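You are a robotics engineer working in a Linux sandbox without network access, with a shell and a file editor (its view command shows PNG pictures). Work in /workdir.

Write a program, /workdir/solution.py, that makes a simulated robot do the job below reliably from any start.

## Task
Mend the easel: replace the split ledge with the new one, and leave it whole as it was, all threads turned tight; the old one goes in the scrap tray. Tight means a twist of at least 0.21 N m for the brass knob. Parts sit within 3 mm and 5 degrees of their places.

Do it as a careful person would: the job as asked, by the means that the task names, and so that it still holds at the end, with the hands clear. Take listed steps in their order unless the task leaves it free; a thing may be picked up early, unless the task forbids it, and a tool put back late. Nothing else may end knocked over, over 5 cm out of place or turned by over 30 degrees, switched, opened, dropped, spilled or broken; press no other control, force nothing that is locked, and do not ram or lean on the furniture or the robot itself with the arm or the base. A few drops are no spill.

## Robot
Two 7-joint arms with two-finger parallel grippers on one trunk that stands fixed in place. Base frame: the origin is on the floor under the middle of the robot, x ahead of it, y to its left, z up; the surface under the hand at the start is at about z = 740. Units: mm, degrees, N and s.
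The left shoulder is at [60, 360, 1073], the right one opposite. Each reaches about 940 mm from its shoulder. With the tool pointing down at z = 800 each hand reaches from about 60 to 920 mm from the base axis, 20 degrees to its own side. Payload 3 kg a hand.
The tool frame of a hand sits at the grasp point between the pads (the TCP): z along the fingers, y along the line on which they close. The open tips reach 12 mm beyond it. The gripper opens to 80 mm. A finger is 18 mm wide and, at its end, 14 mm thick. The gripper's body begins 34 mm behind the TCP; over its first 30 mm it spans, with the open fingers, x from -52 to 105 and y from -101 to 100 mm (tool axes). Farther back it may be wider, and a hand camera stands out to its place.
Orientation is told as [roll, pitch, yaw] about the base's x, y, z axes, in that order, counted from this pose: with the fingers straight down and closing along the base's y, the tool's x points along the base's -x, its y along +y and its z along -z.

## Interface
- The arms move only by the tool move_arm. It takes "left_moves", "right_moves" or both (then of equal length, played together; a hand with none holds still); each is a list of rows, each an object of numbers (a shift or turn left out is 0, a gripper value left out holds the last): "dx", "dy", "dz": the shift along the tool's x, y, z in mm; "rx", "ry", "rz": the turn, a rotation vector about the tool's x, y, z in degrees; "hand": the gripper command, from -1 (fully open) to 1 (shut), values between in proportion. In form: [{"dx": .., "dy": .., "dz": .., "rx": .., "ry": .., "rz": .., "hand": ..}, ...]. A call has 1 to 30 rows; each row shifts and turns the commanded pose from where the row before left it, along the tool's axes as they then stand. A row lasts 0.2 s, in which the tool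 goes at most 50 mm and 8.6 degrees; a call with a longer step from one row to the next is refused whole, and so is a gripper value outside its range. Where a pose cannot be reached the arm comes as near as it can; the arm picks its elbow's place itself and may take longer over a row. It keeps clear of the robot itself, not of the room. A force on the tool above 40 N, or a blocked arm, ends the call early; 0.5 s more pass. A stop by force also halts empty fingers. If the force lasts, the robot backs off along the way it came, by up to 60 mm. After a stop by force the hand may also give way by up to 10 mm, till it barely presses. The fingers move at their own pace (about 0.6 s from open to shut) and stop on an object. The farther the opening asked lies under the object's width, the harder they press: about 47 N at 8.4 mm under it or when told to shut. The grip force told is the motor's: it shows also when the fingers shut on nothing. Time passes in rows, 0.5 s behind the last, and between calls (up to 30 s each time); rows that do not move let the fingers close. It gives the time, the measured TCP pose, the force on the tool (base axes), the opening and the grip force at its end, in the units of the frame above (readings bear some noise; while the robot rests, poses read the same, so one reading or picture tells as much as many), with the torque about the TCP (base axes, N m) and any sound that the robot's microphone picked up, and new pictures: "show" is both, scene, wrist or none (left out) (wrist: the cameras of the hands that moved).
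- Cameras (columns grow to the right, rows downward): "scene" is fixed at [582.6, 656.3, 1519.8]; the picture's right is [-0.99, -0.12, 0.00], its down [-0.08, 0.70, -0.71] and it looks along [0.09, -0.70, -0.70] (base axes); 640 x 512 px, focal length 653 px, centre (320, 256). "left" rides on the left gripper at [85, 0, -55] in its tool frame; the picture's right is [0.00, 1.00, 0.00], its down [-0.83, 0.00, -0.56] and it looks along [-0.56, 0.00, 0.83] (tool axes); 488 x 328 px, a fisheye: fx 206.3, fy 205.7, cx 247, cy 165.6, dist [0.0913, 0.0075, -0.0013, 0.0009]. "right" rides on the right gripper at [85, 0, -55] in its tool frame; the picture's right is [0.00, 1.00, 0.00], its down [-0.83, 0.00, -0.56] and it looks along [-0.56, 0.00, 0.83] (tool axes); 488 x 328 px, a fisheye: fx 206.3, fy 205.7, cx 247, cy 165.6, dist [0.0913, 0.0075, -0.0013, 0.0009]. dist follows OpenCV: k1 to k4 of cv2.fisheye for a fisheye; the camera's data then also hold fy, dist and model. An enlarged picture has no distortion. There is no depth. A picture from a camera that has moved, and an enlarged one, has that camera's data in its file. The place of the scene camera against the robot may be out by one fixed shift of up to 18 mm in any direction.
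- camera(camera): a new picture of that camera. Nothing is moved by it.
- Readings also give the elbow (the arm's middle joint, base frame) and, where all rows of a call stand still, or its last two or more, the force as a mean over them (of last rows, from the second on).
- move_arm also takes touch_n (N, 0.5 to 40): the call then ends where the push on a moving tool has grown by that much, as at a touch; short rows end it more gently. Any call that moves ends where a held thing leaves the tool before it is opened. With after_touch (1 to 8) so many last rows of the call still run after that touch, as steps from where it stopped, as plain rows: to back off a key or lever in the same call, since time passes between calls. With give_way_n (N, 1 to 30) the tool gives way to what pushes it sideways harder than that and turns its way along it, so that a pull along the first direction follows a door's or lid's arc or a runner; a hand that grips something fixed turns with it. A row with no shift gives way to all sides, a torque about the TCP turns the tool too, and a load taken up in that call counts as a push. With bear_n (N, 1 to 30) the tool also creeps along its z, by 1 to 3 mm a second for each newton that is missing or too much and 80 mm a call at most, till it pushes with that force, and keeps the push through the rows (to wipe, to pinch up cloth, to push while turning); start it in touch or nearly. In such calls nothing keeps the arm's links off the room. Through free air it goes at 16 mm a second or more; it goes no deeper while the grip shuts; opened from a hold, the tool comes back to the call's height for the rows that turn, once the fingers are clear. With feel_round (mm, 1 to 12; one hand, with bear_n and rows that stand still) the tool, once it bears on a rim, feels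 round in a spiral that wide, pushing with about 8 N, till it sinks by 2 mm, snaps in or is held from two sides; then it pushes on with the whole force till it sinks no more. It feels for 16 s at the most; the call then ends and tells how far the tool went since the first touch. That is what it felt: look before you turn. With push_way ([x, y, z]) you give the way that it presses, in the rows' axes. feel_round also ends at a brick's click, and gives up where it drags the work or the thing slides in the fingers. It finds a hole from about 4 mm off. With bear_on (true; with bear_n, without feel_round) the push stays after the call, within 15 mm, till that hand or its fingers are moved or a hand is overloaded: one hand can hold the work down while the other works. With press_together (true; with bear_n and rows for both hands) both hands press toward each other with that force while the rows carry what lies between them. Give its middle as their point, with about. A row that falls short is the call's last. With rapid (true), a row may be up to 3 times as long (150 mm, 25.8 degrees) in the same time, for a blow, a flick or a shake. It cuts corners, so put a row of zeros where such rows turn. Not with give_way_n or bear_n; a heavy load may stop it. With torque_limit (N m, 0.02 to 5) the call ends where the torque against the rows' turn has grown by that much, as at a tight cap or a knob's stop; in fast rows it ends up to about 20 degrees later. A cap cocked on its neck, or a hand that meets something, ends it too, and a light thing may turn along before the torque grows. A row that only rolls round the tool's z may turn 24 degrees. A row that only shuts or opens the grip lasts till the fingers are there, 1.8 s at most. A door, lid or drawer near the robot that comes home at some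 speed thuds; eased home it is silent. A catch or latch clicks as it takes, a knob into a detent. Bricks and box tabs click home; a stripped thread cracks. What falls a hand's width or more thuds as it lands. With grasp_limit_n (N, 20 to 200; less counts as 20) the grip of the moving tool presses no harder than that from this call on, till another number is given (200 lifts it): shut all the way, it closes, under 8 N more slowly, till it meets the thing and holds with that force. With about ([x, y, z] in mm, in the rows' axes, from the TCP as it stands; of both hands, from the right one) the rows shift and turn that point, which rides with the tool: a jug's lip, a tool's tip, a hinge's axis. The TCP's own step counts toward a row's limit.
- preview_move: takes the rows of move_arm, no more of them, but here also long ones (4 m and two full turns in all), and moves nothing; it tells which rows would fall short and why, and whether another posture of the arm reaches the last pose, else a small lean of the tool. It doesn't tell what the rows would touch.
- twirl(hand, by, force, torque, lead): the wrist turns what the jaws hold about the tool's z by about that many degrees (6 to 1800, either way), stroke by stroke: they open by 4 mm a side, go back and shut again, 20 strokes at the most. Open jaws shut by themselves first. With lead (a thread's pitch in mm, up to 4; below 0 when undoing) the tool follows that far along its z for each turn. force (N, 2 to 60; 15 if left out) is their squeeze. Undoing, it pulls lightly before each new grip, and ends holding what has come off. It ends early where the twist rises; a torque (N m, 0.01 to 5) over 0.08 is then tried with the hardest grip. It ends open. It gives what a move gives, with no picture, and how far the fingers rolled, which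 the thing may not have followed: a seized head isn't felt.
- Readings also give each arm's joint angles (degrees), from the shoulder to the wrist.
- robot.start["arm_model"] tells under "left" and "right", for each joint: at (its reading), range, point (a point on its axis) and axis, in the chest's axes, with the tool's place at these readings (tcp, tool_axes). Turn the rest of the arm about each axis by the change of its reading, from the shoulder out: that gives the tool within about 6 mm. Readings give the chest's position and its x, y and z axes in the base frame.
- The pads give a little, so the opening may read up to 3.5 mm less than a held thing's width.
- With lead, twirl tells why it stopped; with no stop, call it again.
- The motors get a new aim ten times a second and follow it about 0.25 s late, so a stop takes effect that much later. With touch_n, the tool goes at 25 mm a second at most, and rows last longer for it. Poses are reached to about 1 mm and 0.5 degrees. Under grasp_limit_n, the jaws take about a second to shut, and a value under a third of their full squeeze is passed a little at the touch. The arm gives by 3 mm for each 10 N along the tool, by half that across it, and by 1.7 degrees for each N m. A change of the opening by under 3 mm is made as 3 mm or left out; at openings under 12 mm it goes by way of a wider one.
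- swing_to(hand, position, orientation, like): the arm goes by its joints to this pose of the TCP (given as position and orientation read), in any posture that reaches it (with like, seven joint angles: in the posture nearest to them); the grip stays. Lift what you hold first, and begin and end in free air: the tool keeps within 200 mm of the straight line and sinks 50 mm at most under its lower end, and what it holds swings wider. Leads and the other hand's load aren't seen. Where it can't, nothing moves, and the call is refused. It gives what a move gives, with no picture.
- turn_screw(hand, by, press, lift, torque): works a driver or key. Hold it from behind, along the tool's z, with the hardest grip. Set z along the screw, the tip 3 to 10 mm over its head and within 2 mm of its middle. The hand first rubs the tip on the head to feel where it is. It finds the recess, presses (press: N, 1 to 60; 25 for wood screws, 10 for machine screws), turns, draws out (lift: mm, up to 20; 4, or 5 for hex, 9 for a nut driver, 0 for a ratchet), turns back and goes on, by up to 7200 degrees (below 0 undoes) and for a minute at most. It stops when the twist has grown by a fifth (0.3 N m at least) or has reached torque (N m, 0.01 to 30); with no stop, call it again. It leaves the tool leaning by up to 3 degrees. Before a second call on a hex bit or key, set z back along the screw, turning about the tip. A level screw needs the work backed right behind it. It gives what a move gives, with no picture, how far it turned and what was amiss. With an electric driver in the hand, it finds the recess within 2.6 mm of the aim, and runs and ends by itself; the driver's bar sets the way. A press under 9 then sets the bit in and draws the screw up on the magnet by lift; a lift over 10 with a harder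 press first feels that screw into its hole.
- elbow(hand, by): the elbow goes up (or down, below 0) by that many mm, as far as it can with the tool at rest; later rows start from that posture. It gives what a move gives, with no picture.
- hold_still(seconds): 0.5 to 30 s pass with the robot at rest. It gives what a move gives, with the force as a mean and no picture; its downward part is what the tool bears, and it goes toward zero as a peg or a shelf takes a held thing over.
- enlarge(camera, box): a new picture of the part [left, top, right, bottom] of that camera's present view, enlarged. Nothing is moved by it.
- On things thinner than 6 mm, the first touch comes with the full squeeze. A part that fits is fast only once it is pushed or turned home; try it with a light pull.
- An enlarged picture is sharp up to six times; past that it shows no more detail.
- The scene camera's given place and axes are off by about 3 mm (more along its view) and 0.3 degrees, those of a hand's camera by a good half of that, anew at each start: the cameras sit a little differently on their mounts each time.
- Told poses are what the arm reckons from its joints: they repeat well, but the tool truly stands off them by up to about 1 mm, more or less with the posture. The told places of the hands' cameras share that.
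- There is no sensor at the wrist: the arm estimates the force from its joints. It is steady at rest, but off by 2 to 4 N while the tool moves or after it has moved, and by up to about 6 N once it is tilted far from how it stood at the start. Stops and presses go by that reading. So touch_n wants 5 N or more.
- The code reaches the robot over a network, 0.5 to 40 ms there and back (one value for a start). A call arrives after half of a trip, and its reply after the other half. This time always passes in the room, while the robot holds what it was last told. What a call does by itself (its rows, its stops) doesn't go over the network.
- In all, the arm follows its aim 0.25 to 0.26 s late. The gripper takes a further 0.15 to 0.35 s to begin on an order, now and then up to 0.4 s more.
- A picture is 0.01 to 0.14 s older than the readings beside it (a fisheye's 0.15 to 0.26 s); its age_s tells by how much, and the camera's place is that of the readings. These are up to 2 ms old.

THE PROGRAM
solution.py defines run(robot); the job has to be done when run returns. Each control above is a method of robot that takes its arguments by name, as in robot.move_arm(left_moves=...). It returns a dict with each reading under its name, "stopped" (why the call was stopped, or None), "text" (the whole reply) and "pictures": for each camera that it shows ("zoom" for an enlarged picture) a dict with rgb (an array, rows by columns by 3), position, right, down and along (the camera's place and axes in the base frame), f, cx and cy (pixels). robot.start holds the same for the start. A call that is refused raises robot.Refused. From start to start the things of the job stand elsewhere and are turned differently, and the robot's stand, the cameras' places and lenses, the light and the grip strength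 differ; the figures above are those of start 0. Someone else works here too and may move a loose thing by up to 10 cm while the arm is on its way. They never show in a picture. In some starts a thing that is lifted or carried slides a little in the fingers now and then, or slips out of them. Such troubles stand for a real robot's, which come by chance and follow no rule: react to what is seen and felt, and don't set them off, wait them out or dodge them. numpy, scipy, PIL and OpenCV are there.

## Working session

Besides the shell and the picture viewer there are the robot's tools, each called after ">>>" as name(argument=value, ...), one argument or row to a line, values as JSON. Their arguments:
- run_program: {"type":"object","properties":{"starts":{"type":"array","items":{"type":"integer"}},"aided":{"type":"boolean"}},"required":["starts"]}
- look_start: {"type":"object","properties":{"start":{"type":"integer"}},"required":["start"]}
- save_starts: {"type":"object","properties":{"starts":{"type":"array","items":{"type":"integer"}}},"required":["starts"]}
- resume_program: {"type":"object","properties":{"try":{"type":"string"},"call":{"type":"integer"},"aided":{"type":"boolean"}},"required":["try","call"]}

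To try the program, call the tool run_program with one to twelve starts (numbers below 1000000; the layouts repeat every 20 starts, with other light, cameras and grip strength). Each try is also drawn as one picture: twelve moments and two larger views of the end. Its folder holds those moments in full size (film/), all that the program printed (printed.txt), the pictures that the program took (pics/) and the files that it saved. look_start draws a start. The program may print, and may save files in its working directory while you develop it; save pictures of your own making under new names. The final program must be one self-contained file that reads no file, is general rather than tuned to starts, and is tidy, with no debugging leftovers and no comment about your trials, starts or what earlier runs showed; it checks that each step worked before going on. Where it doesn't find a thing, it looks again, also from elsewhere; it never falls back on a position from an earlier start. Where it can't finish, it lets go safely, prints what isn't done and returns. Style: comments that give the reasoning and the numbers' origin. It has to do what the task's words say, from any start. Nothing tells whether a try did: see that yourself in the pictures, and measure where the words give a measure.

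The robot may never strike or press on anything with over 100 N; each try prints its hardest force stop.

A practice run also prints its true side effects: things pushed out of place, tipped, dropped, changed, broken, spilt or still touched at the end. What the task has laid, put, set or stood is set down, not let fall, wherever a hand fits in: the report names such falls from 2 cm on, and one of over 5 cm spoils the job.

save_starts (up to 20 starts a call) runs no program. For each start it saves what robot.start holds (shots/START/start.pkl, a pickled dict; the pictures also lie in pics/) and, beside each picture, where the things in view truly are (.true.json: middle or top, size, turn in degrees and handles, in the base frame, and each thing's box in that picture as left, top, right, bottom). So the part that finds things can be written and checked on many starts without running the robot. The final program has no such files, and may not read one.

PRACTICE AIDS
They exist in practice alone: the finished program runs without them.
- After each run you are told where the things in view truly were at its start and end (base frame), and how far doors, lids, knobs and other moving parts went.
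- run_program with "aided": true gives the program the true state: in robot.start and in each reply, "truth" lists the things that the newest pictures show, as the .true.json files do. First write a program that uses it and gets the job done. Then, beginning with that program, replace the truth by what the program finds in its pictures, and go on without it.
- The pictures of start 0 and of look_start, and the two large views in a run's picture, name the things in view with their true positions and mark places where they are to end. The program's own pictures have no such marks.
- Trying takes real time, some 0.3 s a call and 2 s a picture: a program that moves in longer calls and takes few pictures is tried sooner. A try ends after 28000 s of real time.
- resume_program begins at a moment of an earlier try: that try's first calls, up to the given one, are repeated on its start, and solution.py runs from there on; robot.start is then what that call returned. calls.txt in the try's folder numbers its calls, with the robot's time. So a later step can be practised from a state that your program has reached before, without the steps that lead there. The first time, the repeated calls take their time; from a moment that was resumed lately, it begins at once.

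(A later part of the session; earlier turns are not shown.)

```bash
cd /workdir && cat src/40_arm.py
```

```text
# ---------------------------------------------------------------------------
# An arm with its camera.
# ---------------------------------------------------------------------------
DOWN = np.diag([-1.0, 1.0, -1.0, 1.0])  # the tool frame at roll = pitch = yaw = 0
TIP = 12.0  # the fingers reach this far beyond the TCP
WRIST = pose((0, 0, -200))  # in the tool frame
TOUCH_N = 6.0  # just above the 2 to 4 N by which the force reading is off in motion
PASS_OVER = 22.0  # room kept when passing over things
FOLDED, REACH = 290.0, 797.0  # from the shoulder, seen from above, with the tool down at working height


class Setback(Exception):
    """A step went wrong in a way that another try may mend."""


def path(start, target, count, spin=0.0):
    """Poses on the straight line; spin is a turn about the vertical, which may go the long way round."""
    rest = turn_of(pose(yaw=-spin) @ target @ inv(start))
    centred = shifted(start, -start[:3, 3])
    return [pose(start[:3, 3] + t * (target - start)[:3, 3], t * spin) @ pose(turn=t * rest) @ centred
            for t in np.linspace(0, 1, count + 1)]


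def rows_along(start, target, pace, spin=0.0):
    """The rows for that line: pace mm to the row, and just under the 8.6 degrees that a row may turn."""
    turn = abs(spin) + norm(turn_of(pose(yaw=-spin) @ target @ inv(start)))
    poses = path(start, target, int(max(norm((target - start)[:3, 3]) / pace, turn / 8)) + 1, spin)
    steps = [inv(a) @ b for a, b in zip(poses, poses[1:])]
    return [dict(zip(("dx", "dy", "dz", "rx", "ry", "rz"), map(float, [*T[:3, 3], *turn_of(T)]))) for T in steps]


class Arm:
    def __init__(self, robot, name, readings):
        self.robot, self.name, self.readings = robot, name, readings
        self.side = 1 if name == "left" else -1
        model = robot.start["arm_model"][name]
        self.shoulder = np.array(model["point"][0][:2])
        self.mid_roll = np.mean(model["range"][6])
        self.lens_pose = self.pose
        self.lens = View(robot.start["pictures"][name], [(finger_shape(self.opening), self.pose, 1.5)])
        self.camera_error = np.eye(4)  # in the tool frame
        self.calibrated = False
        self.load, self.opened_to = None, self.opening

    def read(self, key):
        return np.array(self.readings[f"{self.name}_{key}"], float)

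    @property
    def pose(self):
        turn = Rotation.from_euler("xyz", self.read("orientation"), degrees=True).as_rotvec(degrees=True)
        return pose(self.read("position"), turn=turn) @ DOWN

    @property
    def opening(self):
        return max(round(float(self.read("gripper_width"))), 0)

    @property
    def laden(self):
        """Whether the easel hangs on the hand: it pulls with some 12 N, a single part with 1 N."""
        return self.read("ft_force")[2] < -6.5

    @property
    def roll_now(self):
        return self.read("joint angles")[6] - self.mid_roll

    def call(self, control, **arguments):
        """Runs a control, and tells why it stopped, if it did."""
        try:
            reply = getattr(self.robot, control)(**arguments)
        except self.robot.Refused as refusal:
            raise Setback(f"the {self.name} arm refused {control}: {refusal}")
        self.readings.update(reply)
        return reply["stopped"] or ""

    def play(self, rows, **options):
        """Plays the rows. Tells whether they ended at a touch; any other stop is a setback."""
        stop = ""
        for first in range(0, len(rows), 30):
            stop = self.call("move_arm", **{f"{self.name}_moves": rows[first:first + 30]}, **options)
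            if stop:
                break
        part = self.load
        if part and ("left the tool" in stop or self.opening < part.grip.width - 6):
            self.load, part.pose = None, self.pose @ part.in_hand
            part.lose()
            raise Setback(f"the {part.name} slipped out of the fingers")
        if stop and not ("touch_n" in options and "force" in stop):
            raise Setback(f"the {self.name} arm stopped: {stop}")
        return bool(stop)

    def move(self, target, spin=0.0, pace=30.0, via=None, **options):
        """Straight to the target, or by way of one other pose.

        The rows start from the measured pose, so that the arm's lag doesn't add up.
        """
        if via is None:
            rows = rows_along(self.pose, target, pace, spin)
        else:
            rows = rows_along(self.pose, via, pace) + rows_along(via, target, pace)
        # A last row of rest: pictures are up to 0.26 s older than the readings.
        touched = self.play(rows + [{}], **options)
        if not touched and norm((self.pose - target)[:3, 3]) > 12:
            raise Setback(f"the {self.name} arm fell short of its aim")
        return touched

    def rise(self, by, **options):
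        return self.move(shifted(self.pose, (0, 0, by)), **options)

    def feel_to(self, target, pace=2.0):
        """Lines up, then goes up or down to the target unless something is in the way; returns the height left.

        A touch counts when it comes twice at one place, since the force reading alone can trip one.
        """
        stopped_at = None
        for _ in range(6):
            if not self.move(target, pace=pace, via=at_height(target, self.pose[2, 3]), touch_n=TOUCH_N):
                break
            if stopped_at is not None and abs(self.pose[2, 3] - stopped_at) < 1.2:
                break
            stopped_at = self.pose[2, 3]
        return abs(self.pose[2, 3] - target[2, 3])

    def roll(self, by, pace=15.0, **options):
        count = int(abs(by) / pace) + 1
        self.play([{"rz": by / count}] * count + [{}, {}], **options)

    def set_fingers(self, opening):
        self.play([{"hand": 1 - opening / 40}])

    def open(self, opening):
        self.opened_to = opening
        self.set_fingers(opening)

    def roll_at(self, target):
        """How far from the middle of its range the last joint would stand at the target.

        With the tool down, that joint follows the hand's yaw less its bearing from the shoulder.
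        """
        def twist(T):
            away = T[:2, 3] - self.shoulder
            return yaw_of(T) - np.degrees(np.arctan2(away[1], away[0]))
        return wrap(self.roll_now + self.side * (twist(target) - twist(self.pose)))

    def spin_to(self, target):
        """The turn about the vertical that takes the hand to the target within the last joint's range."""
        short = wrap(yaw_of(target) - yaw_of(self.pose))
        return short + 360 * round((self.side * (self.roll_at(target) - self.roll_now) - short) / 360)

    def within_reach(self, T):
        """The nearest pose where the arm is neither folded up nor stretched, nor on the other's side."""
        away = np.array([max(T[0, 3], 280), self.side * max(self.side * T[1, 3], -70)]) - self.shoulder
        xy = self.shoulder + away * np.clip(norm(away), FOLDED + 5, REACH - 10) / norm(away)
        return shifted(T, (*(xy - T[:2, 3]), 0))

    def suits(self, T):
        """In reach, and short of the ends of the last joint's 164 degrees each way, near which the tool strays.

        The fingers mustn't point away from the shoulder either: the wrist would straighten, and flip.
        """
        away = (T @ WRIST)[:2, 3] - self.shoulder
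        return FOLDED < norm(away) < REACH and abs(self.roll_at(T)) < 148 and T[:2, 2] @ away < 0.2 * norm(away)

    def bodies(self, T):
        """The hand, and what it holds, with the tool at T."""
        held = [(self.load.shape, T @ self.load.in_hand)] if self.load else []
        return [hand_at(T, self.opening)] + held

    def clear_height(self, T, obstacles):
        """The lowest height of the TCP at which it passes over the obstacles at that place."""
        bodies = self.bodies(T)
        if self.load:  # it has to keep 8 mm clear even if it slides down to the fingers' tips
            sag = max(self.load.depth + 8 - PASS_OVER, 0)
            bodies.append((self.load.shape, shifted(T @ self.load.in_hand, (0, 0, -sag))))
        points = np.vstack([apply(at, shape.points) for shape, at in bodies])
        return T[2, 3] + rise_to_clear(points, obstacles, PASS_OVER)

    def travel(self, target, obstacles):
        """Up, across, and down to the target, or to as near above it as leaves room."""
        start, spin = self.pose, self.spin_to(target)
        count = int(max(norm((target - start)[:2, 3]) / 20, abs(spin) / 10)) + 1
        poses = path(start, target, count, spin)
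        needs = np.array([self.clear_height(T, obstacles) for T in poses])
        end, cuts = max(target[2, 3], needs[-1]), [0, count]
        high = np.flatnonzero(needs > needs.min() + 30)
        if self.load and len(high):  # it might fall, so it goes high only for the stretch that needs it
            cuts = sorted({0, max(high[0] - 1, 0), min(high[-1] + 1, count), count})
        for a, b in zip(cuts, cuts[1:]):
            level = max(needs[a:b + 1].max(), min(start[2, 3], end))
            if self.pose[2, 3] < level - 2 or a > 0:
                self.move(at_height(poses[a], level))
            if not self.load:
                level = max(level, end)
            self.move(at_height(poses[b], level), spin * (b - a) / count)
        if abs(level - end) > 2:
            self.move(at_height(target, end))

    def look(self, points, blockers=(), at_load=False):
        """An enlarged picture that takes in these points."""
        H = self.pose
        uv = np.clip(self.lens.project(apply(self.lens_pose @ inv(H), points)), 0, self.lens.size)
        middle = (uv.min(0) + uv.max(0)) / 2
        # It is sharp up to six times (a box of 82 px), and gets stretched beyond 80 degrees (290 px).
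        # Its corners have to stay within the fisheye's round field.
        half = np.clip((uv.max(0) - uv.min(0)).max() / 2 + 6, 41, 145)
        room = np.array([np.sqrt(245 ** 2 - self.lens.centre[1] ** 2), self.lens.size[1] / 2 - 2]) - half
        middle = self.lens.centre + np.clip(middle - self.lens.centre, -room, room)
        self.call("enlarge", camera=self.name, box=[int(v) for v in (*(middle - half), *(middle + half))])
        blockers = [(finger_shape(self.opening), H), *blockers, *([] if at_load else self.bodies(H)[1:])]
        return View(self.readings["pictures"]["zoom"], [(shape, T, 1.5) for shape, T in blockers],
                    H @ self.camera_error @ inv(H))
```

```bash
cd /workdir && sed -n 1,420p src/50_job.py
```

```text
# ---------------------------------------------------------------------------
# The job.
# ---------------------------------------------------------------------------
ON_EASEL, LOOSE, HELD, LOST = "on the easel", "loose", "held", "lost"
TIGHT = 0.21  # N m, as the task says
# The least share of an outline that has to lie on edges. Chance gives about 0.2, a clear true match 0.7.
SURE = 0.5
FAIR = 0.37  # where many of the edges are wood on wood: in a ledge, or between seated parts
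FAINT = 0.25  # for the whole easel, which has still more such edges, and so many that chance counts less
LIKELY = 0.2  # from afar, for a closer look
IN_PLACE = 2.5  # the task's 3 mm, less the error of measuring
TRIES = 6
STROKE = 180.0  # of the wrist at a knob, well within the last joint's range
LEAST_ROOM = 1.5  # round the hand, as the arm reaches a pose only to about 1 mm
NUDGES = [(0, 0), (1, 0), (-1, 0), (0, 1), (0, -1)]  # for the same reason
BOARD = np.array([(-310, -480), (230, 480)])  # from the easel: our part of the table; other work and walls lie beyond
RIGHT_PARK = (40, -220)  # from the easel: behind the tray
LIGHT_GRIP = 24.0  # 3 mm under a knob's width across its flats: about a third of the full squeeze


class GiveUp(Exception):
    pass


class Grip:
    """A way to hold a part: the tool's pose in its frame, and the width that the fingers close on.

    It takes the part as it lies in `lie`, and lays it down as in `then`. Without these, it is for the upright part.
    """

    def __init__(self, tool, width, room=18, lie=None, then=None):
        self.pose, self.width, self.opening, self.lie, self.then = tool, width, width + room, lie, then
        self.tips = lie is not None and lie[2, :3] @ then[2, :3] < 0.9
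        self.failures = 0

    def hand(self, at):
        return hand_at(at @ self.pose, self.opening)


def grips_across(x, ys, z, width, side=1):
    """Each hand starts with its camera on its own side, where its last joint is near mid range."""
    return [Grip(pose((x, side * y, z), side * yaw) @ DOWN, width) for y in ys for yaw in (-90, 90)]


def ledge_grips(side):
    """By front lip and rib; where the hand has no room for that, lengthwise by an end block."""
    ends = [Grip(pose((-17, y, 27), yaw) @ DOWN, 18, room=12) for y in (-71, 71) for yaw in (0, 180)]
    return grips_across(-20, (8, -28, 28), 27, 30, side) + ends


def knob_grips(side):
    return [Grip(pose((0, 0, 19), side * yaw) @ DOWN, 28) for yaw in range(-90, 270, 45)]


def lying(shape, turned):
    """The pose of the shape, so turned, on the ground with its middle over the origin."""
    return shifted(turned, (*-apply(turned, shape.middle)[:2], -shape.lowest(turned)))


def fallen_grips(shape, turn, tippings=(), y=0.0):
    """Grips for the shape as it lies after that turn: some that tip it, then upright ones that only carry it.

    A tipping (y, z, way, lean, last lean) has the hand's back toward +y or -y, and leans the hand toward its back,
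    about the line on which the fingers close. Over the board it may lean by 46 degrees that way, and
    by 20 toward its camera; the fingers' corners then reach 15 mm below the TCP.
    """
    lie, grips = lying(shape, pose(turn=turn)), []
    carrying = [(y, max(apply(lie, shape.points)[:, 2].max() - 14, 13.5), way, 0, 0) for way in (-1, 1)]
    pads = np.mgrid[-9:10:2, -40:41, -10:13:2].reshape(3, -1).T
    for y, z, way, lean, last_lean in [*tippings, *carrying]:
        tool = inv(lie) @ pose((0, y, z), 90 * way) @ pose(turn=(0, lean, 0)) @ DOWN
        across = pads[shape.contains(apply(tool, pads)) > 0, 1]
        then = lying(shape, pose(turn=(0, last_lean - lean, 0)) @ pose(yaw=-90 * way) @ lie)
        centred = tool @ pose((0, (across.min() + across.max()) / 2, 0))
        grips.append(Grip(centred, int(np.ptp(across)) + 1, lie=lie, then=then))
    return grips


def fallen_bar_grips(shape):
    """A bar on its side or back is stood on end, and from there laid down upright.

    It is held so near its end that this stays clear of the gripper's body.
    """
    (width, length, height), grips = shape.high - shape.low, []
    for turn, top in (90, width), (180, height), (270, width):
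        tippings = [(end * (length / 2 - 22), max(top - 14, 16.5), end, 45, -45) for end in (-1, 1)]
        grips += fallen_grips(shape, (0, turn, 0), tippings)
    for end in -1, 1:
        grips += fallen_grips(shape, (90 * end, 0, 0), [(end * (height / 2 - 16.5), length - 22, end, -45, 45)])
    return grips


def fallen_knob_grips():
    """It may lie on head and neck, on the head's rim or on the dome, and rights itself from within 30 degrees."""
    grips = []
    for tilt in 62, 90, 180:
        y, lean = -4.5 * np.sin(np.radians(tilt)), max(46 - tilt, -20)  # the head's middle is 4.5 mm off the knob's
        grips += fallen_grips(KNOB, (tilt, 0, 0), [(y, 16.5, 1, lean, 46), (y, 16.5, -1, 46, lean)], y)
    return grips


class Part:
    """A part, what is believed of it, and how it is handled.

    seat: its place on the easel. grips: the first is for work at the easel. park: where it is
    best laid meanwhile, from the easel. rest: how it lies upright on a level top. sweep: the turn
    about the vertical after which its outline is the same.
    """

    def __init__(self, name, shape, seat, grips, park=(-120, 200), rest=np.eye(4), sweep=360):
        self.name, self.shape, self.seat, self.grips = name, shape, pose(seat), grips
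        self.park, self.rest, self.sweep = park, rest, sweep
        self.model, self.least_share = alone(shape), FAIR if shape is LEDGE else SURE
        self.place, self.pose, self.grip, self.in_hand = ON_EASEL, None, grips[0], None
        self.fallen, self.misses = False, 0
        self.firm_strokes = 0  # of a knob: how many in a row have found it tight

    @property
    def lies(self):
        """The ways in which it may now lie."""
        others = {id(grip.lie): grip.lie for grip in self.grips if grip.lie is not None and self.fallen}
        return [self.rest, *others.values()]

    @property
    def depth(self):
        """How far it reaches in between the fingers that hold it."""
        return TIP - apply(self.in_hand, self.shape.points)[:, 2].min()

    def lose(self):
        self.place, self.fallen = LOST, True

    def grips_at(self, T):
        lie = max(self.lies, key=lambda lie: lie[2, :3] @ T[2, :3])
        return [grip for grip in self.grips if grip.lie is (None if lie is self.rest else lie)]

    def laid(self):
        """How it is to be laid down from the present grip."""
        return self.rest if self.grip.then is None else self.grip.then

    def search(self, at, views, reach, keep=5):
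        """Poses worth fitting, on a level top round that point. No fall leaves a bar standing on end."""
        found = []
        for lie in self.lies:
            if self.shape is KNOB or abs(lie[2, 1]) < 0.5:
                half = self.sweep / 2 if lie is self.rest else 180
                found += search(self.model, shifted(lie, at), views, reach, np.arange(-half, half, 4), keep=keep)
        return found

    def freedom(self, wanted):
        """A knob is too stubby to show a small lean."""
        return UPRIGHT if self.shape is KNOB else wanted

    def shows(self, T, share, view):
        """Whether a fit is truly the part. A bar's long edges fit anywhere along it, so its ends count apart."""
        return share > self.least_share and end_share(self.model, T, view) > FAIR


def around(model, T, margin):
    """Points that a picture has to take in to show the model with a margin."""
    points = np.vstack([apply(T @ offset, shape.points[::5]) for shape, offset in model])
    return np.vstack([points + step for step in margin * np.vstack([np.eye(3)[:2], -np.eye(3)[:2]])])


def best(fits):
    return max(fits, key=lambda fit: fit[1])


def bettered(fit, others):
    """The fit where the thing was expected stands, unless another is better by more than chance."""
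    other = best(others)
    return other if other[1] > fit[1] + 0.03 else fit


def ranked(fits):
    return sorted(fits, key=lambda fit: -fit[1])


def likely(model, guesses, view, freedom):
    """Up to three guesses, at different places, that fit a picture from afar well enough for a closer look."""
    fits = [refine(model, T, [view], SLIDING, (5, 3, 2)) for T in guesses]
    found = []
    for T, share in ranked(refine(model, T, [view], freedom, (3, 2, 1.5)) for T, _ in fits if view.in_sight(model, T)):
        if share > LIKELY and all(norm((T - other)[:2, 3]) > 25 for other in found):
            found.append(T)
    return found[:3]


class Job:
    def __init__(self, robot):
        readings = dict(robot.start)
        self.left, self.right = Arm(robot, "left", readings), Arm(robot, "right", readings)
        # Ledges and canvas are held 8 mm off their middle: only so does the hand, with its
        # box on one side, go down between the rods.
        self.old = Part("split ledge", LEDGE, (0, 0, 36), ledge_grips(-1), RIGHT_PARK)
        self.old.grips += [grip for grip in fallen_bar_grips(LEDGE) if not grip.tips]  # scrap may lie any way up
        self.new = Part("new ledge", LEDGE, (0, 0, 36), ledge_grips(1) + fallen_bar_grips(LEDGE))
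        self.new.place = LOST
        self.canvas = Part("canvas", CANVAS, (-19.5, 0, 50), grips_across(0, (8, -20, 40, -45), 70, 16),
                           (-160, 0), sweep=180)
        # Its 7 mm lip, 43 mm from the back edge, makes the holder lean on a table; on another part it leans more.
        self.holder = Part("canvas holder", HOLDER, (0, 0, 140), grips_across(-11, (0, -35, 35), 17, 48),
                           (-130, 330), pose((0, 0, 2.1), turn=(0, 9.5, 0)))
        self.holder.grips += fallen_bar_grips(HOLDER) + fallen_grips(HOLDER, (0, 22, 0))
        self.crown = Part("crown bar", CROWN, (0, 0, 172), grips_across(0, (0, -40, 40), 13.5, 24),
                          (-160, 160), sweep=180)
        # The crown bar is the same either way up.
        self.crown.grips += [grip for grip in fallen_bar_grips(CROWN) if tilt_of(grip.lie) < 135]
        self.knobs = [Part(f"{name} knob", KNOB, (0, side * ROD_Y, KNOB_Z), knob_grips(1) + fallen_knob_grips(),
                           (x, 380), sweep=1) for name, side, x in (("left", 1, 10), ("right", -1, -50))]
        self.parts = [self.old, self.new, self.canvas, self.holder, self.crown, *self.knobs]
        # The left arm has the new ledge and the free mat on its side, and the right one the tray.
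        self.for_right_arm, self.working = [self.old], self.left
        self.easel = self.home = self.tray = self.leaflet = None
        self.overviews, self.mat_tint, self.yellow, self.bad_spots = [], None, False, []

    # ----- what is known -----

    @property
    def floor(self):
        return BOARD_Z if self.easel is None else self.easel[2, 3]

    def assembly(self, without=None):
        seated = [(part.shape, part.seat) for part in self.parts if part.place == ON_EASEL and part is not without]
        return [(FOOT, np.eye(4)), (RODS, np.eye(4))] + seated

    def things(self, without=None, easel=True):
        """All that is known to stand about, as (shape, pose)."""
        found = [(part.shape, part.pose) for part in self.parts if part.place == LOOSE and part is not without]
        found += [(shape, T) for shape, T in ((TRAY, self.tray), (LEAFLET, self.leaflet)) if T is not None]
        if easel and self.easel is not None:
            found += [(shape, self.easel @ seat) for shape, seat in self.assembly(without)]
        return found

    def beneath(self, part):
        """The part on the board, straight under where it was last known to be."""
        return shifted(part.pose, (0, 0, self.floor - part.shape.lowest(part.pose)))

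    def obstacles(self):
        # Anything may have been shifted meanwhile, so the board counts as covered with low parts.
        lost = [(part.shape, self.beneath(part)) for part in self.parts if part.place == LOST and part.pose is not None]
        return self.things() + lost + [(LITTER, pose((0, 0, self.floor)))]

    def onto_board(self, T, margin=0):
        """The nearest pose that is over the board by the margin."""
        local = inv(self.home) @ T
        local[:2, 3] = np.clip(local[:2, 3], BOARD[0] + margin, BOARD[1] - margin)
        return self.home @ local

    def on_mat(self, points):
        return norm(self.tints(points * (1, 1, 0) + (0, 0, self.floor)) - self.mat_tint) < 0.15

    def borne(self, part, T):
        """Whether the part, at T, would rest on something and not in it, to the 4 mm by which a fit may be out."""
        points, others = apply(T, part.shape.points), self.things(part)
        heights = points[:, 2] - self.floor
        sunk = heights < np.where(self.on_mat(points), -4, -13)  # beside the board, the table is 9 mm lower
        if sunk.any() or any(shape.contains(apply(inv(at), points), 4).any() for shape, at in others):
            return False
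        return min(heights.min(), gap([(part.shape, T)], others)) < 4

    def go(self, arm, target):
        arm.travel(target, self.obstacles())

    def go_to_look(self, arm, target):
        self.go(arm, arm.within_reach(self.onto_board(target, 80)))

    def withdraw(self, arm):
        """Straight up, till the hand is above everything."""
        rise = arm.clear_height(arm.pose, self.obstacles()) - arm.pose[2, 3]
        if rise > 2:
            arm.rise(rise, pace=20)

    def rest(self, arm):
        """Out of the other arm's way, and low, which keeps the forearm off shelves beside the table."""
        self.withdraw(arm)
        self.go(arm, self.home @ pose((40, 300 * arm.side, 140), -90 * arm.side) @ DOWN)

    def arm_for(self, part):
        """The arm that handles the part, with its camera calibrated and the other arm out of its way."""
        arm = self.right if part in self.for_right_arm else self.left
        if arm is not self.working:
            self.rest(self.working)
            self.working = arm
        if not arm.calibrated:
            self.calibrate(arm)
            self.settle_height(arm, self.home[2, 3])
        return arm

    # ----- finding things -----

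    def hover(self, arm, centre, yaw=0):
        """Takes the hand high over the board, but well short of its ends, beyond which walls stand.

        The right elbow works under a wall shelf, so that hand stays nearer and only just clears the stripped easel.
        """
        y = np.clip(centre[1], self.home[1, 3] - 250, self.home[1, 3] + 330)
        z = self.floor + (300 if arm is self.left else 215)
        self.go_to_look(arm, pose((centre[0], y, z), yaw - 90 * arm.side) @ DOWN)

    def overview(self, arm, centre, yaw, reach, blockers):
        """A picture of the board within reach of the centre, from above everything on it."""
        self.hover(arm, centre, yaw)
        corners = [(centre[0] + x, centre[1] + y, self.floor) for x in (-reach, reach) for y in (-reach, reach)]
        return arm.look(corners, blockers)

    def hunt(self, arm, model, start, seek, blockers, freedom=SLIDING, reach=130):
        """Yields poses worth a closer look: round the start, then from other sides, then all over the board.

        seek(point, views, reach) gives guesses round a point of the board.
        """
        here = at_height(start, self.floor)[:3, 3]
        grid = apply(self.home, [(x, y, 0) for x in (-180, 80) for y in (-360, -120, 120, 360)])
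        stations = [(here, yaw) for yaw in (0, 90, -90)] + [(grid[k], 0) for k in np.argsort(norm(grid - here))]
        for centre, yaw in stations:
            view = self.overview(arm, centre, yaw, reach + 70, blockers)
            guesses = [T for T in seek(centre, [view], reach) if np.allclose(self.onto_board(T), T)]
            yield from likely(model, guesses, view, freedom)

    def examine(self, arm, model, guess, freedom, blockers, margin=12):
        """Fits the model near the guess in a new picture; returns pose, share and picture."""
        view = arm.look(around(model, guess, margin), blockers)
        T, share = refine(model, guess, [view], freedom)
        if share < SURE + 0.15:
            near = search(model, guess, [view], margin + 4, np.arange(-8, 9, 2), cell=1.0, keep=2)
            T, share = bettered((T, share), [refine(model, G, [view], freedom) for G in near])
        if freedom[2].any():
            # A fit can catch on neighbouring edges a little nearer or farther.
            ray = apply(T, model[-1][1][:3, 3]) - view.eye
            others = [shifted(T, step * ray / norm(ray)) for step in (-3, 3)]
            T, share = bettered((T, share), [refine(model, G, [view], freedom, (1.3, 0.9, 0.9)) for G in others])
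        return T, share, view

    def see_easel(self, arm, station=(-30, 0, 265)):
        """Finds the easel afresh, which is light and may have shifted, with the TCP at the station."""
        def seek(at, views, reach):
            return search(self.assembly(), pose(at, yaw_of(self.easel)), views, reach, np.arange(-40, 41, 4))

        def guesses():
            yield self.easel
            if arm.load:  # it would hide too much
                self.park(arm)
            yield from self.hunt(arm, self.assembly(), self.easel, seek, self.things(easel=False))
        for guess in guesses():
            self.go_to_look(arm, guess @ pose(station, -90 * arm.side) @ DOWN)
            freedom = SLIDING if arm.calibrated else UPRIGHT
            T, share, view = self.examine(arm, self.assembly(), guess, freedom, self.things(easel=False))
            if share > FAINT:
                self.easel = T
                return view
        raise GiveUp("the easel wasn't found")

    def survey(self):
        """Finds the easel roughly, gets the right arm out of the way, calibrates the left camera and looks round."""
        arm = self.left
        model, start = self.assembly(), pose((600, 10, BOARD_Z))  # the middle of where both arms reach
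        views = [arm.lens, self.right.lens]
        for station in (600, 160), (480, 160), (720, 160), None:
            guesses = search(model, start, views, 220, np.arange(-40, 41, 5), cell=3)
            self.home, share = best(refine(model, T, views, SLIDING, (6, 4, 3)) for T in guesses)
            if share > LIKELY or station is None:
                break
            views = [self.overview(arm, station, 0, 300, ())]
        self.easel = self.home
        self.right.rise(min(1020 - self.right.pose[2, 3], 0))
        self.rest(self.right)
        self.calibrate(arm)
        self.settle_height(arm, self.feel_floor(arm))
        self.home = self.easel
        self.find_leaflet(arm)
        self.find_tray(arm)
        self.map_mat(arm)
        self.new.pose = shifted(self.home, (30, 190, 0))  # the search begins on the left arm's part of the board
        self.recover(arm, self.new)
        knob = self.knobs[1]
        if norm((self.home @ knob.seat)[:2, 3] - arm.shoulder) > REACH - 20:  # the easel may creep that far
            self.for_right_arm.append(knob)
            knob.grips, knob.park = knob_grips(-1) + fallen_knob_grips(), RIGHT_PARK

    def calibrate(self, arm):
        """Finds how the camera truly sits on the hand, from the easel as seen at three rolls of the hand.

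        The camera's error turns with the hand and the easel's doesn't, so least squares parts them.
        """
        self.see_easel(arm, (0, 0, 270))
        top = self.easel @ pose((0, 0, 170))
        rows, seen = [], []
        for yaw in 0, 90, -90:
            self.go_to_look(arm, self.easel @ pose((0, 0, 270), yaw - 90 * arm.side) @ DOWN)
            T, share, _ = self.examine(arm, self.assembly(), self.easel, FREE, self.things(easel=False))
            if share < FAINT:
                raise Setback("the easel didn't show well enough to calibrate the camera")
            R, lever = arm.pose[:3, :3], (top - arm.pose)[:3, 3]
            swing = np.radians(np.cross(R.T, lever).T)
            rows.append(np.hstack([np.eye(6), -np.block([[R, swing], [0 * R, R]])]))
            seen.append([*(apply(T, (0, 0, 170)) - top[:3, 3]), *turn_of(T @ inv(top))])
        weight = np.tile([1 / 0.2] * 3 + [1 / 0.15] * 3, len(rows))  # a fit is good to 0.2 mm and 0.15 degrees
        prior = np.diag([0.01] * 6 + [1 / 2] * 3 + [1 / 0.2] * 3)  # the camera to 2 mm and 0.2 degrees
        error = np.linalg.lstsq(np.vstack([np.vstack(rows) * weight[:, None], prior]),
                                np.r_[np.ravel(seen) * weight, np.zeros(12)], rcond=None)[0]
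        arm.camera_error = pose(error[6:9], turn=error[9:]) @ arm.camera_error
        self.easel = pose(self.easel[:3, 3] + error[:3], yaw_of(self.easel) + error[5])

    def feel_floor(self, arm):
        """The true height of the board, from a touch on the crown bar."""
        top = self.easel @ self.crown.seat @ pose((0, 0, CROWN.high[2] + TIP), -90) @ DOWN
        arm.set_fingers(4)
        self.go(arm, top)
        arm.move(shifted(top, (0, 0, 10)))
        arm.feel_to(shifted(top, (0, 0, -9)))
        error = arm.pose[2, 3] - top[2, 3]
        self.withdraw(arm)
        arm.open(80)
        if abs(error) > 7:
            raise Setback("the crown bar wasn't felt where it was seen")
        return self.floor + error

    def settle_height(self, arm, floor):
        """Rolling tells nothing of the camera's place along the tool; the board's true height does."""
        arm.camera_error = pose((0, 0, self.floor - floor)) @ arm.camera_error
        self.easel = shifted(self.easel, (0, 0, floor - self.floor))
```

```bash
cd /workdir && sed -n 420,760p src/50_job.py
```

```text
        self.easel = shifted(self.easel, (0, 0, floor - self.floor))
        arm.calibrated = True

    def find_leaflet(self, arm):
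        """The leaflet stands behind the board, where the hand could meet it."""
        model, views = [(LEAFLET, pose(turn=(0, 30, 0)))], [arm.lens, self.right.lens]
        starts = [shifted(self.home, (230, y, 0)) for y in range(-200, 201, 100)]
        for station in 0, 200, None:
            guesses = [T for start in starts
                       for T in search(model, start, views, 70, np.arange(-30, 31, 2), cell=5, keep=2)]
            T, share = best(refine(model, T, views, SLIDING, (20, 14, 10, 7, 5, 5)) for T in guesses)
            if share > SURE - 0.05:
                self.leaflet = T @ model[0][1]
            if self.leaflet is not None or station is None:
                return
            self.go_to_look(arm, self.home @ pose((-120, station, 400)) @ DOWN)
            views = [arm.look(around(model, starts[2], 150), self.things())]

    def map_mat(self, arm):
        """Pictures that tell where the mat lies bare. Its colour is taken from round the easel's foot."""
        self.overviews += [self.overview(arm, apply(self.home, (-80, y, 0))[:2], 0, 220, self.things())
                           for y in (-100, 130, 330)]
        ring = np.array([(x, y, 0) for x in range(-100, 90, 5) for y in range(-100, 115, 5)
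                         if max(abs(x + 5) - 55, abs(y) - 85) > 15])
        self.mat_tint = np.nanmedian(self.tints(apply(self.home, ring)), axis=0)

    def tints(self, points):
        """The tints at points of the board, from the last overview that shows them."""
        tints = np.full((len(points), 2), np.nan)
        for view in self.overviews:
            seen = view.tints(points)
            tints = np.where(np.isnan(seen), tints, seen)
        return tints

    def find_tray(self, arm):
        """The tray is the patch of its size where a picture shows yellow at the heights of both its floor and its rim.

        A held part hides much of it, so each picture only brings up to date what it shows.
        """
        others = [(shape, T) for shape, T in self.things() if shape is not TRAY]
        start = shifted(self.home, (-100, -220, 0)) if self.tray is None else self.tray  # the right arm's side
        xs, ys = (range(low, high, 3) for low, high in BOARD.T)
        cells = apply(self.home, [(x, y, 0) for x in xs for y in ys])
        for x, y, yaw in (0, 0, 0), (130, 0, 0), (-130, 0, 0), (0, 0, 90), (0, 0, -90), (0, 200, 0), (0, 400, 0):
            view = self.overview(arm, start[:2, 3] + (x, y), yaw, 250, others)
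            tint = np.minimum(*(view.tints(cells + (0, 0, z))[:, 1] for z in (2, 27)))
            self.yellow = np.where(np.isnan(tint), self.yellow, tint > 0.55)  # the tray has 0.9, wood 0.4
            count, patches = cv2.connectedComponents(self.yellow.astype(np.uint8).reshape(len(xs), -1))
            for patch in range(1, count):
                middle, size, angle = cv2.minAreaRect(cells[patches.ravel() == patch, :2].astype(np.float32))
                if np.abs(np.sort(size) - 2 * TRAY.high[:2]).max() < 10:
                    self.tray = pose((*middle, self.floor), angle if size[0] < size[1] else angle - 90)
                    return
        raise GiveUp("the scrap tray wasn't found")

    def check_seat(self, arm, part):
        """How far off its place on the easel the part shows, by the better of two sides. If by neither, it is lost."""
        part.place, least = ON_EASEL, np.inf
        for x in -30, 30:
            view = self.see_easel(arm, (x, 0, 265))
            view.blockers += [(shape, self.easel @ seat, 1.0) for shape, seat in self.assembly(part)[1:]
                              if shape is RODS or seat[2, 3] > part.seat[2, 3]]
            T, share = refine(part.model, self.easel @ part.seat, [view], SLIDING)
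            error = inv(self.easel @ part.seat) @ T
            if share > FAIR and abs(yaw_of(error)) < 5:
                least = min(least, norm(error[:3, 3]))
            if least < IN_PLACE:
                break
        if least > 2 * IN_PLACE:
            part.lose()
        return least

    def perches(self, arm, part):
        """Yields poses on the easel worth a closer look: over the part's seat, or on a level top."""
        for x in -30, 30:
            view = self.see_easel(arm, (x, 0, 265))
            view.blockers += [(shape, self.easel @ seat, 1.5) for shape, seat in self.assembly()]
            guesses = [self.easel @ at_height(part.seat, z) for z in np.arange(part.seat[2, 3], STUD_TOP + 1, 4)]
            tops = [seat[2, 3] + shape.boxes[0, 2, 1] for shape, seat in self.assembly() if len(shape.boxes)]
            for top in {min(tops), max(tops)}:
                guesses += part.search(apply(self.easel, (0, 0, top)), [view], 80)
            yield from likely(part.model, [T for T in guesses if self.borne(part, T)], view, part.freedom(FREE))

    def confirm(self, arm, part, guess):
        """The best fit of the part near the guess in pictures from two sides, and its share in the worse of them."""
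        middle, views = apply(guess, part.shape.middle), []
        for yaw in 0, 90, -90, 180:
            station = pose(middle + (0, 0, 120), yaw - 90 * arm.side) @ DOWN
            if len(views) < 2 and arm.suits(arm.within_reach(station)):
                self.go_to_look(arm, station)
                view = arm.look(around(part.model, guess, 30), self.things(part))
                if view.in_sight(part.model, guess):
                    views.append(view)
        if len(views) < 2:
            return guess, 0.0

        def judged(T):
            T, _ = refine(part.model, T, views, part.freedom(FREE))
            if self.borne(part, T) and all(view.in_sight(part.model, T) and part.shows(T, 1, view) for view in views):
                return T, min(refine(part.model, T, [view], SHIFTING, (0.9,))[1] for view in views)
            return T, 0.0
        # Much of the outline is the same with the part turned round or over, so all lies compete.
        level = part.shape.lowest(guess)
        guesses = [guess] + part.search((*middle[:2], level if level > self.floor + 12 else self.floor), views, 24, 3)
        fits = ranked(refine(part.model, T, views, part.freedom(FREE), (5, 3, 2, 1.3, 0.9)) for T in guesses)
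        return best(judged(T) for T in [guess] + [T for T, _ in fits if self.borne(part, T)][:3])

    def recover(self, arm, part):
        """Hunts for a lost part, first where it may have fallen. A middling fit only counts if no better turns up."""
        over_easel = part.fallen and gap([(part.shape, self.beneath(part))], [(FOOT, self.easel)]) < 30
        if over_easel and self.check_seat(arm, part) < 2 * IN_PLACE:
            return

        def seek(at, views, reach):
            return [T for T in part.search(at, views, reach, keep=8) if self.borne(part, T)]

        def guesses():
            if part.fallen:
                yield from self.perches(arm, part) if over_easel else [self.beneath(part)]
            yield from self.hunt(arm, part.model, part.pose, seek, self.things(part), part.freedom(FREE))
        T, share = None, 0.0
        for guess in guesses():
            T, share = best([(T, share), self.confirm(arm, part, guess)])
            if share > part.least_share + 0.17:
                break
        if share < part.least_share:
            raise GiveUp(f"the {part.name} wasn't found lying so that it can be taken")
        part.place, part.pose = LOOSE, T
        # Back on its seat, it is held in line by the rods. A knob's thread holds it up to 7 mm higher.
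        error = inv(self.easel @ part.seat) @ T
        if norm(error[:2, 3]) < 3 and tilt_of(error) < 5 and abs(error[2, 3]) < (8 if part.shape is KNOB else 2):
            if part.shape is KNOB:
                part.place, part.seat[2, 3] = ON_EASEL, T[2, 3] - self.floor
            elif abs(yaw_of(error)) < 5:
                part.place = ON_EASEL

    def find(self, arm, part):
        """Looks at the part from close above its grip; where it isn't there, hunts for it."""
        if part.place == LOOSE:
            station = upright(part.pose @ self.choose_grip(arm, part).pose) @ DOWN
            self.go_to_look(arm, shifted(station, (0, 0, 70)))
            T, share, view = self.examine(arm, part.model, part.pose, part.freedom(FREE), self.things(part))
            if part.shows(T, share, view) and view.in_sight(part.model, T) and self.borne(part, T):
                part.pose = T
            else:
                part.place = LOST
        if part.place == LOST:
            self.recover(arm, part)
        if part.place == ON_EASEL:
            part.grip = part.grips[0]
            self.see_easel(arm, (*(part.seat @ part.grip.pose)[:2, 3], 255))
            part.pose = self.easel @ part.seat
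        else:
            part.grip = self.choose_grip(arm, part)

    def see_load(self, arm):
        """Measures how the part sits in the fingers, where it may have slid; tells whether it could."""
        part, H = arm.load, arm.pose
        view = arm.look(around(part.model, H @ part.in_hand, 6), at_load=True)
        # Between flat pads it can only shift, and tip about the line on which they close.
        freedom = part.freedom(np.column_stack([SHIFTING, np.r_[0, 0, 0, H[:3, 1]]]))
        T, share = refine(part.model, H @ part.in_hand, [view], freedom)
        if share < SURE + 0.15 or not part.shows(T, share, view):
            slides = [pose((x, 0, z), turn=(0, tip, 0)) for x in (-6, 0, 6) for z in np.arange(-5, part.depth + 1, 5)
                      for tip in ((0,) if part.shape is KNOB else (-6, 0, 6))]
            T, share = bettered((T, share), [refine(part.model, H @ slide @ part.in_hand, [view], freedom)
                                             for slide in slides])
        if not part.shows(T, share, view):
            return False
        part.in_hand = inv(H) @ T
        return True

    # ----- taking and laying down -----

    def handy(self, arm, H):
        """Whether that pose of the tool suits the arm, and keeps its wrist off the walls."""
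        return arm.suits(H) and np.allclose(self.onto_board(H @ WRIST), H @ WRIST)

    def room(self, part, grip):
        return gap([grip.hand(part.pose)], self.things(part))

    def choose_grip(self, arm, part):
        """The first grip that is handy, leaves the hand 8 mm and hasn't failed; else the next best."""
        def merit(grip):
            return min(self.room(part, grip), 8) - 3 * grip.failures + 9 * self.handy(arm, part.pose @ grip.pose)
        return max(part.grips_at(part.pose), key=merit)

    def make_room(self, arm, part):
        """Moves away the loose parts that are in the way of the grip, if the hand has room for them."""
        for other in self.parts:
            if (other.place == LOOSE and other not in (part, self.old)
                    and gap([part.grip.hand(part.pose)], [(other.shape, other.pose)]) < 8
                    and self.room(other, self.choose_grip(arm, other)) > LEAST_ROOM):
                self.pick(arm, other)
                self.park(arm)
                part.grip.failures = 0

    def reach_round(self, arm, part):
        """Brings the open fingers round the part, and makes sure by a last look that it is still there."""
        self.find(arm, part)
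        grip = part.grip
        target = part.pose @ grip.pose
        grip.failures += 1
        if self.room(part, grip) < LEAST_ROOM:
            self.make_room(arm, part)
            raise Setback(f"the hand had no room at the {part.name}")
        arm.open(grip.opening)
        self.go(arm, target)
        if arm.feel_to(shifted(target, (0, 0, 8)), pace=5) > 4 or arm.feel_to(target) > 2.5:
            raise Setback(f"something was in the way to the {part.name}")
        grip.failures -= 1
        self.see_between_fingers(arm, part)
        target = part.pose @ part.grip.pose
        if norm((target - arm.pose)[:3, 3]) > 0.7:
            arm.move(target, pace=2, touch_n=TOUCH_N)

    def see_between_fingers(self, arm, part):
        T, share, view = self.examine(arm, part.model, part.pose, UPRIGHT, self.things(part), 6)
        if not part.shows(T, share, view) or norm((T - part.pose)[:3, 3]) > 7:
            part.misses += 1
            if part.misses > 1:
                part.lose()
            raise Setback(f"the {part.name} was no longer where it had been seen")
        # The height of a seat is known better than it can be seen, unless a thread sets it.
        seated = part.place == ON_EASEL and part.shape is not KNOB
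        part.pose, part.misses = at_height(T, part.pose[2, 3]) if seated else T, 0
        if part.shape is KNOB and part.grip.lie is None:  # on a round thing, any grip is the first
            part.pose, part.grip = pose(T[:3, 3], yaw_of(arm.pose) + 90 * arm.side), part.grips[0]

    def clasp(self, arm, part):
        arm.set_fingers(0)
        if not -4.5 < arm.opening - part.grip.width < 2:
            raise Setback(f"the fingers didn't close on the {part.name} as they should")

    def lift(self, arm, part):
        """Lifts what the fingers have closed on, clear of the rods if it is on them."""
        x, _, z = (inv(arm.pose) @ part.pose @ part.grip.pose)[:3, 3]
        part.in_hand = pose((x, 0, z)) @ inv(part.grip.pose)  # the fingers centre and square it
        arm.load, part.place = part, HELD
        if gap([(part.shape, part.pose)], [(RODS, self.easel)]) < 10:
            self.draw_off(arm)
        self.withdraw(arm)

    def draw_off(self, arm):
        """Straight up along the rods. A part that binds would lift the easel, so it is eased sideways then."""
        part, start = arm.load, arm.pose
        target = shifted(start, (0, 0, max(self.floor + STUD_TOP + 6 - part.shape.lowest(start @ part.in_hand), 1)))
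        for nudge in NUDGES:
            left = arm.feel_to(shifted(target, (*nudge, 0)), pace=5)
            if arm.laden:
                arm.feel_to(start, pace=5)
            elif left < 3:
                return
        self.let_go(arm, LOST)
        raise GiveUp(f"the {part.name} binds on the rods")

    def pick(self, arm, part):
        if arm.load is not part:
            self.reach_round(arm, part)
            self.clasp(arm, part)
            self.lift(arm, part)

    def pick_squarely(self, arm, part):
        """Takes the part by its first grip. Till that can be done, it is laid down anew or tipped toward upright."""
        for _ in range(12):
            self.pick(arm, part)
            if part.grip is part.grips[0]:
                return
            self.park(arm)
        raise GiveUp(f"the {part.name} couldn't be set upright")

    def free_spots(self, arm, part, room=10):
        """Bare pieces of mat where the hand fits, now and at the later steps; those near the part's own first."""
        others = self.things(part)
        later = [ledge.grips[0].hand(self.easel @ ledge.seat) for ledge in (self.old, self.new)]
        later += [other.grip.hand(other.pose) for other in self.parts if other.place == LOOSE]
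        points = apply(part.laid(), part.shape.points)
        low, high = points.min(0) - 6, points.max(0) + 6
        patch = np.array([(x, y, 0) for x in np.linspace(low[0], high[0], 5) for y in np.linspace(low[1], high[1], 9)])
        spots = product(range(-220, 110, 10), range(-320, 420, 10), (0, -90, 90, 180))
        for x, y, yaw in sorted(spots, key=lambda spot: norm(np.subtract(spot[:2], part.park)) + abs(spot[2])):
            spot = self.home @ pose((x, y, 0), yaw)
            T = spot @ part.laid()
            hands = [part.grip.hand(T)] + ([] if part.grip.tips else [part.grips_at(T)[0].hand(T)])
            if (all(self.handy(arm, H) and np.allclose(arm.within_reach(H), H) for _, H in hands)
                    and all(norm((T - bad)[:2, 3]) > 50 for bad in self.bad_spots)
                    and self.on_mat(apply(spot, patch)).mean() > 0.95
                    and gap([(part.shape, T)], others + later) > room + 5 and gap(hands, others) > room):
                yield T

    def set_down(self, arm, T):
        """Lowers the held part till it is felt to rest at T, and lets go."""
        part = arm.load
        self.go(arm, T @ inv(part.in_hand))
        self.see_load(arm)
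        target = T @ inv(part.in_hand)
        if arm.feel_to(shifted(target, (0, 0, 8)), pace=5) < 3:
            arm.feel_to(shifted(target, (0, 0, -14)))
        if arm.pose[2, 3] - target[2, 3] > 6:
            raise Setback(f"the {part.name} met something on its way down")
        self.let_go(arm, LOST if part.grip.tips else LOOSE)  # a tipped part has yet to settle

    def let_go(self, arm, place):
        part = arm.load
        arm.load, part.place, part.pose = None, place, arm.pose @ part.in_hand
        for grip in part.grips:
            grip.failures = 0
        arm.open(part.grip.opening)
        self.withdraw(arm)

    def park(self, arm):
        part = arm.load
        spot = next(self.free_spots(arm, part), None)
        if spot is None:  # where parts lay before, the mat may be bare by now
            self.map_mat(arm)
            spot = next(self.free_spots(arm, part, room=5), None)
        if spot is None:
            raise GiveUp(f"there is no room to lay down the {part.name}")
        try:
            self.set_down(arm, spot)
        except Setback:
            if arm.load:
                self.bad_spots.append(spot)
            raise

    # ----- the knobs -----

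    def begin_stroke(self, arm, knob, way):
        """Takes the open fingers round the knob to where the last joint has a stroke before it; way 1 tightens.

        The hand follows the knob's height but keeps its axis: an error in centring it anew would
        walk the light easel on by twice that error at each stroke.
        """
        arm.open(knob.grip.opening)
        arm.roll(arm.side * arm.roll_now - way * STROKE / 2)
        self.see_between_fingers(arm, knob)
        knob.seat[2, 3] = knob.pose[2, 3] - self.floor
        x, y, z = (inv(arm.pose) @ knob.pose @ knob.grip.pose)[:3, 3]
        pull = max(1 - 2 / max(np.hypot(x, y), 1e-6), 0)  # only what is over 2 mm
        arm.play([{"dx": pull * x, "dy": pull * y, "dz": z}, {}])
```

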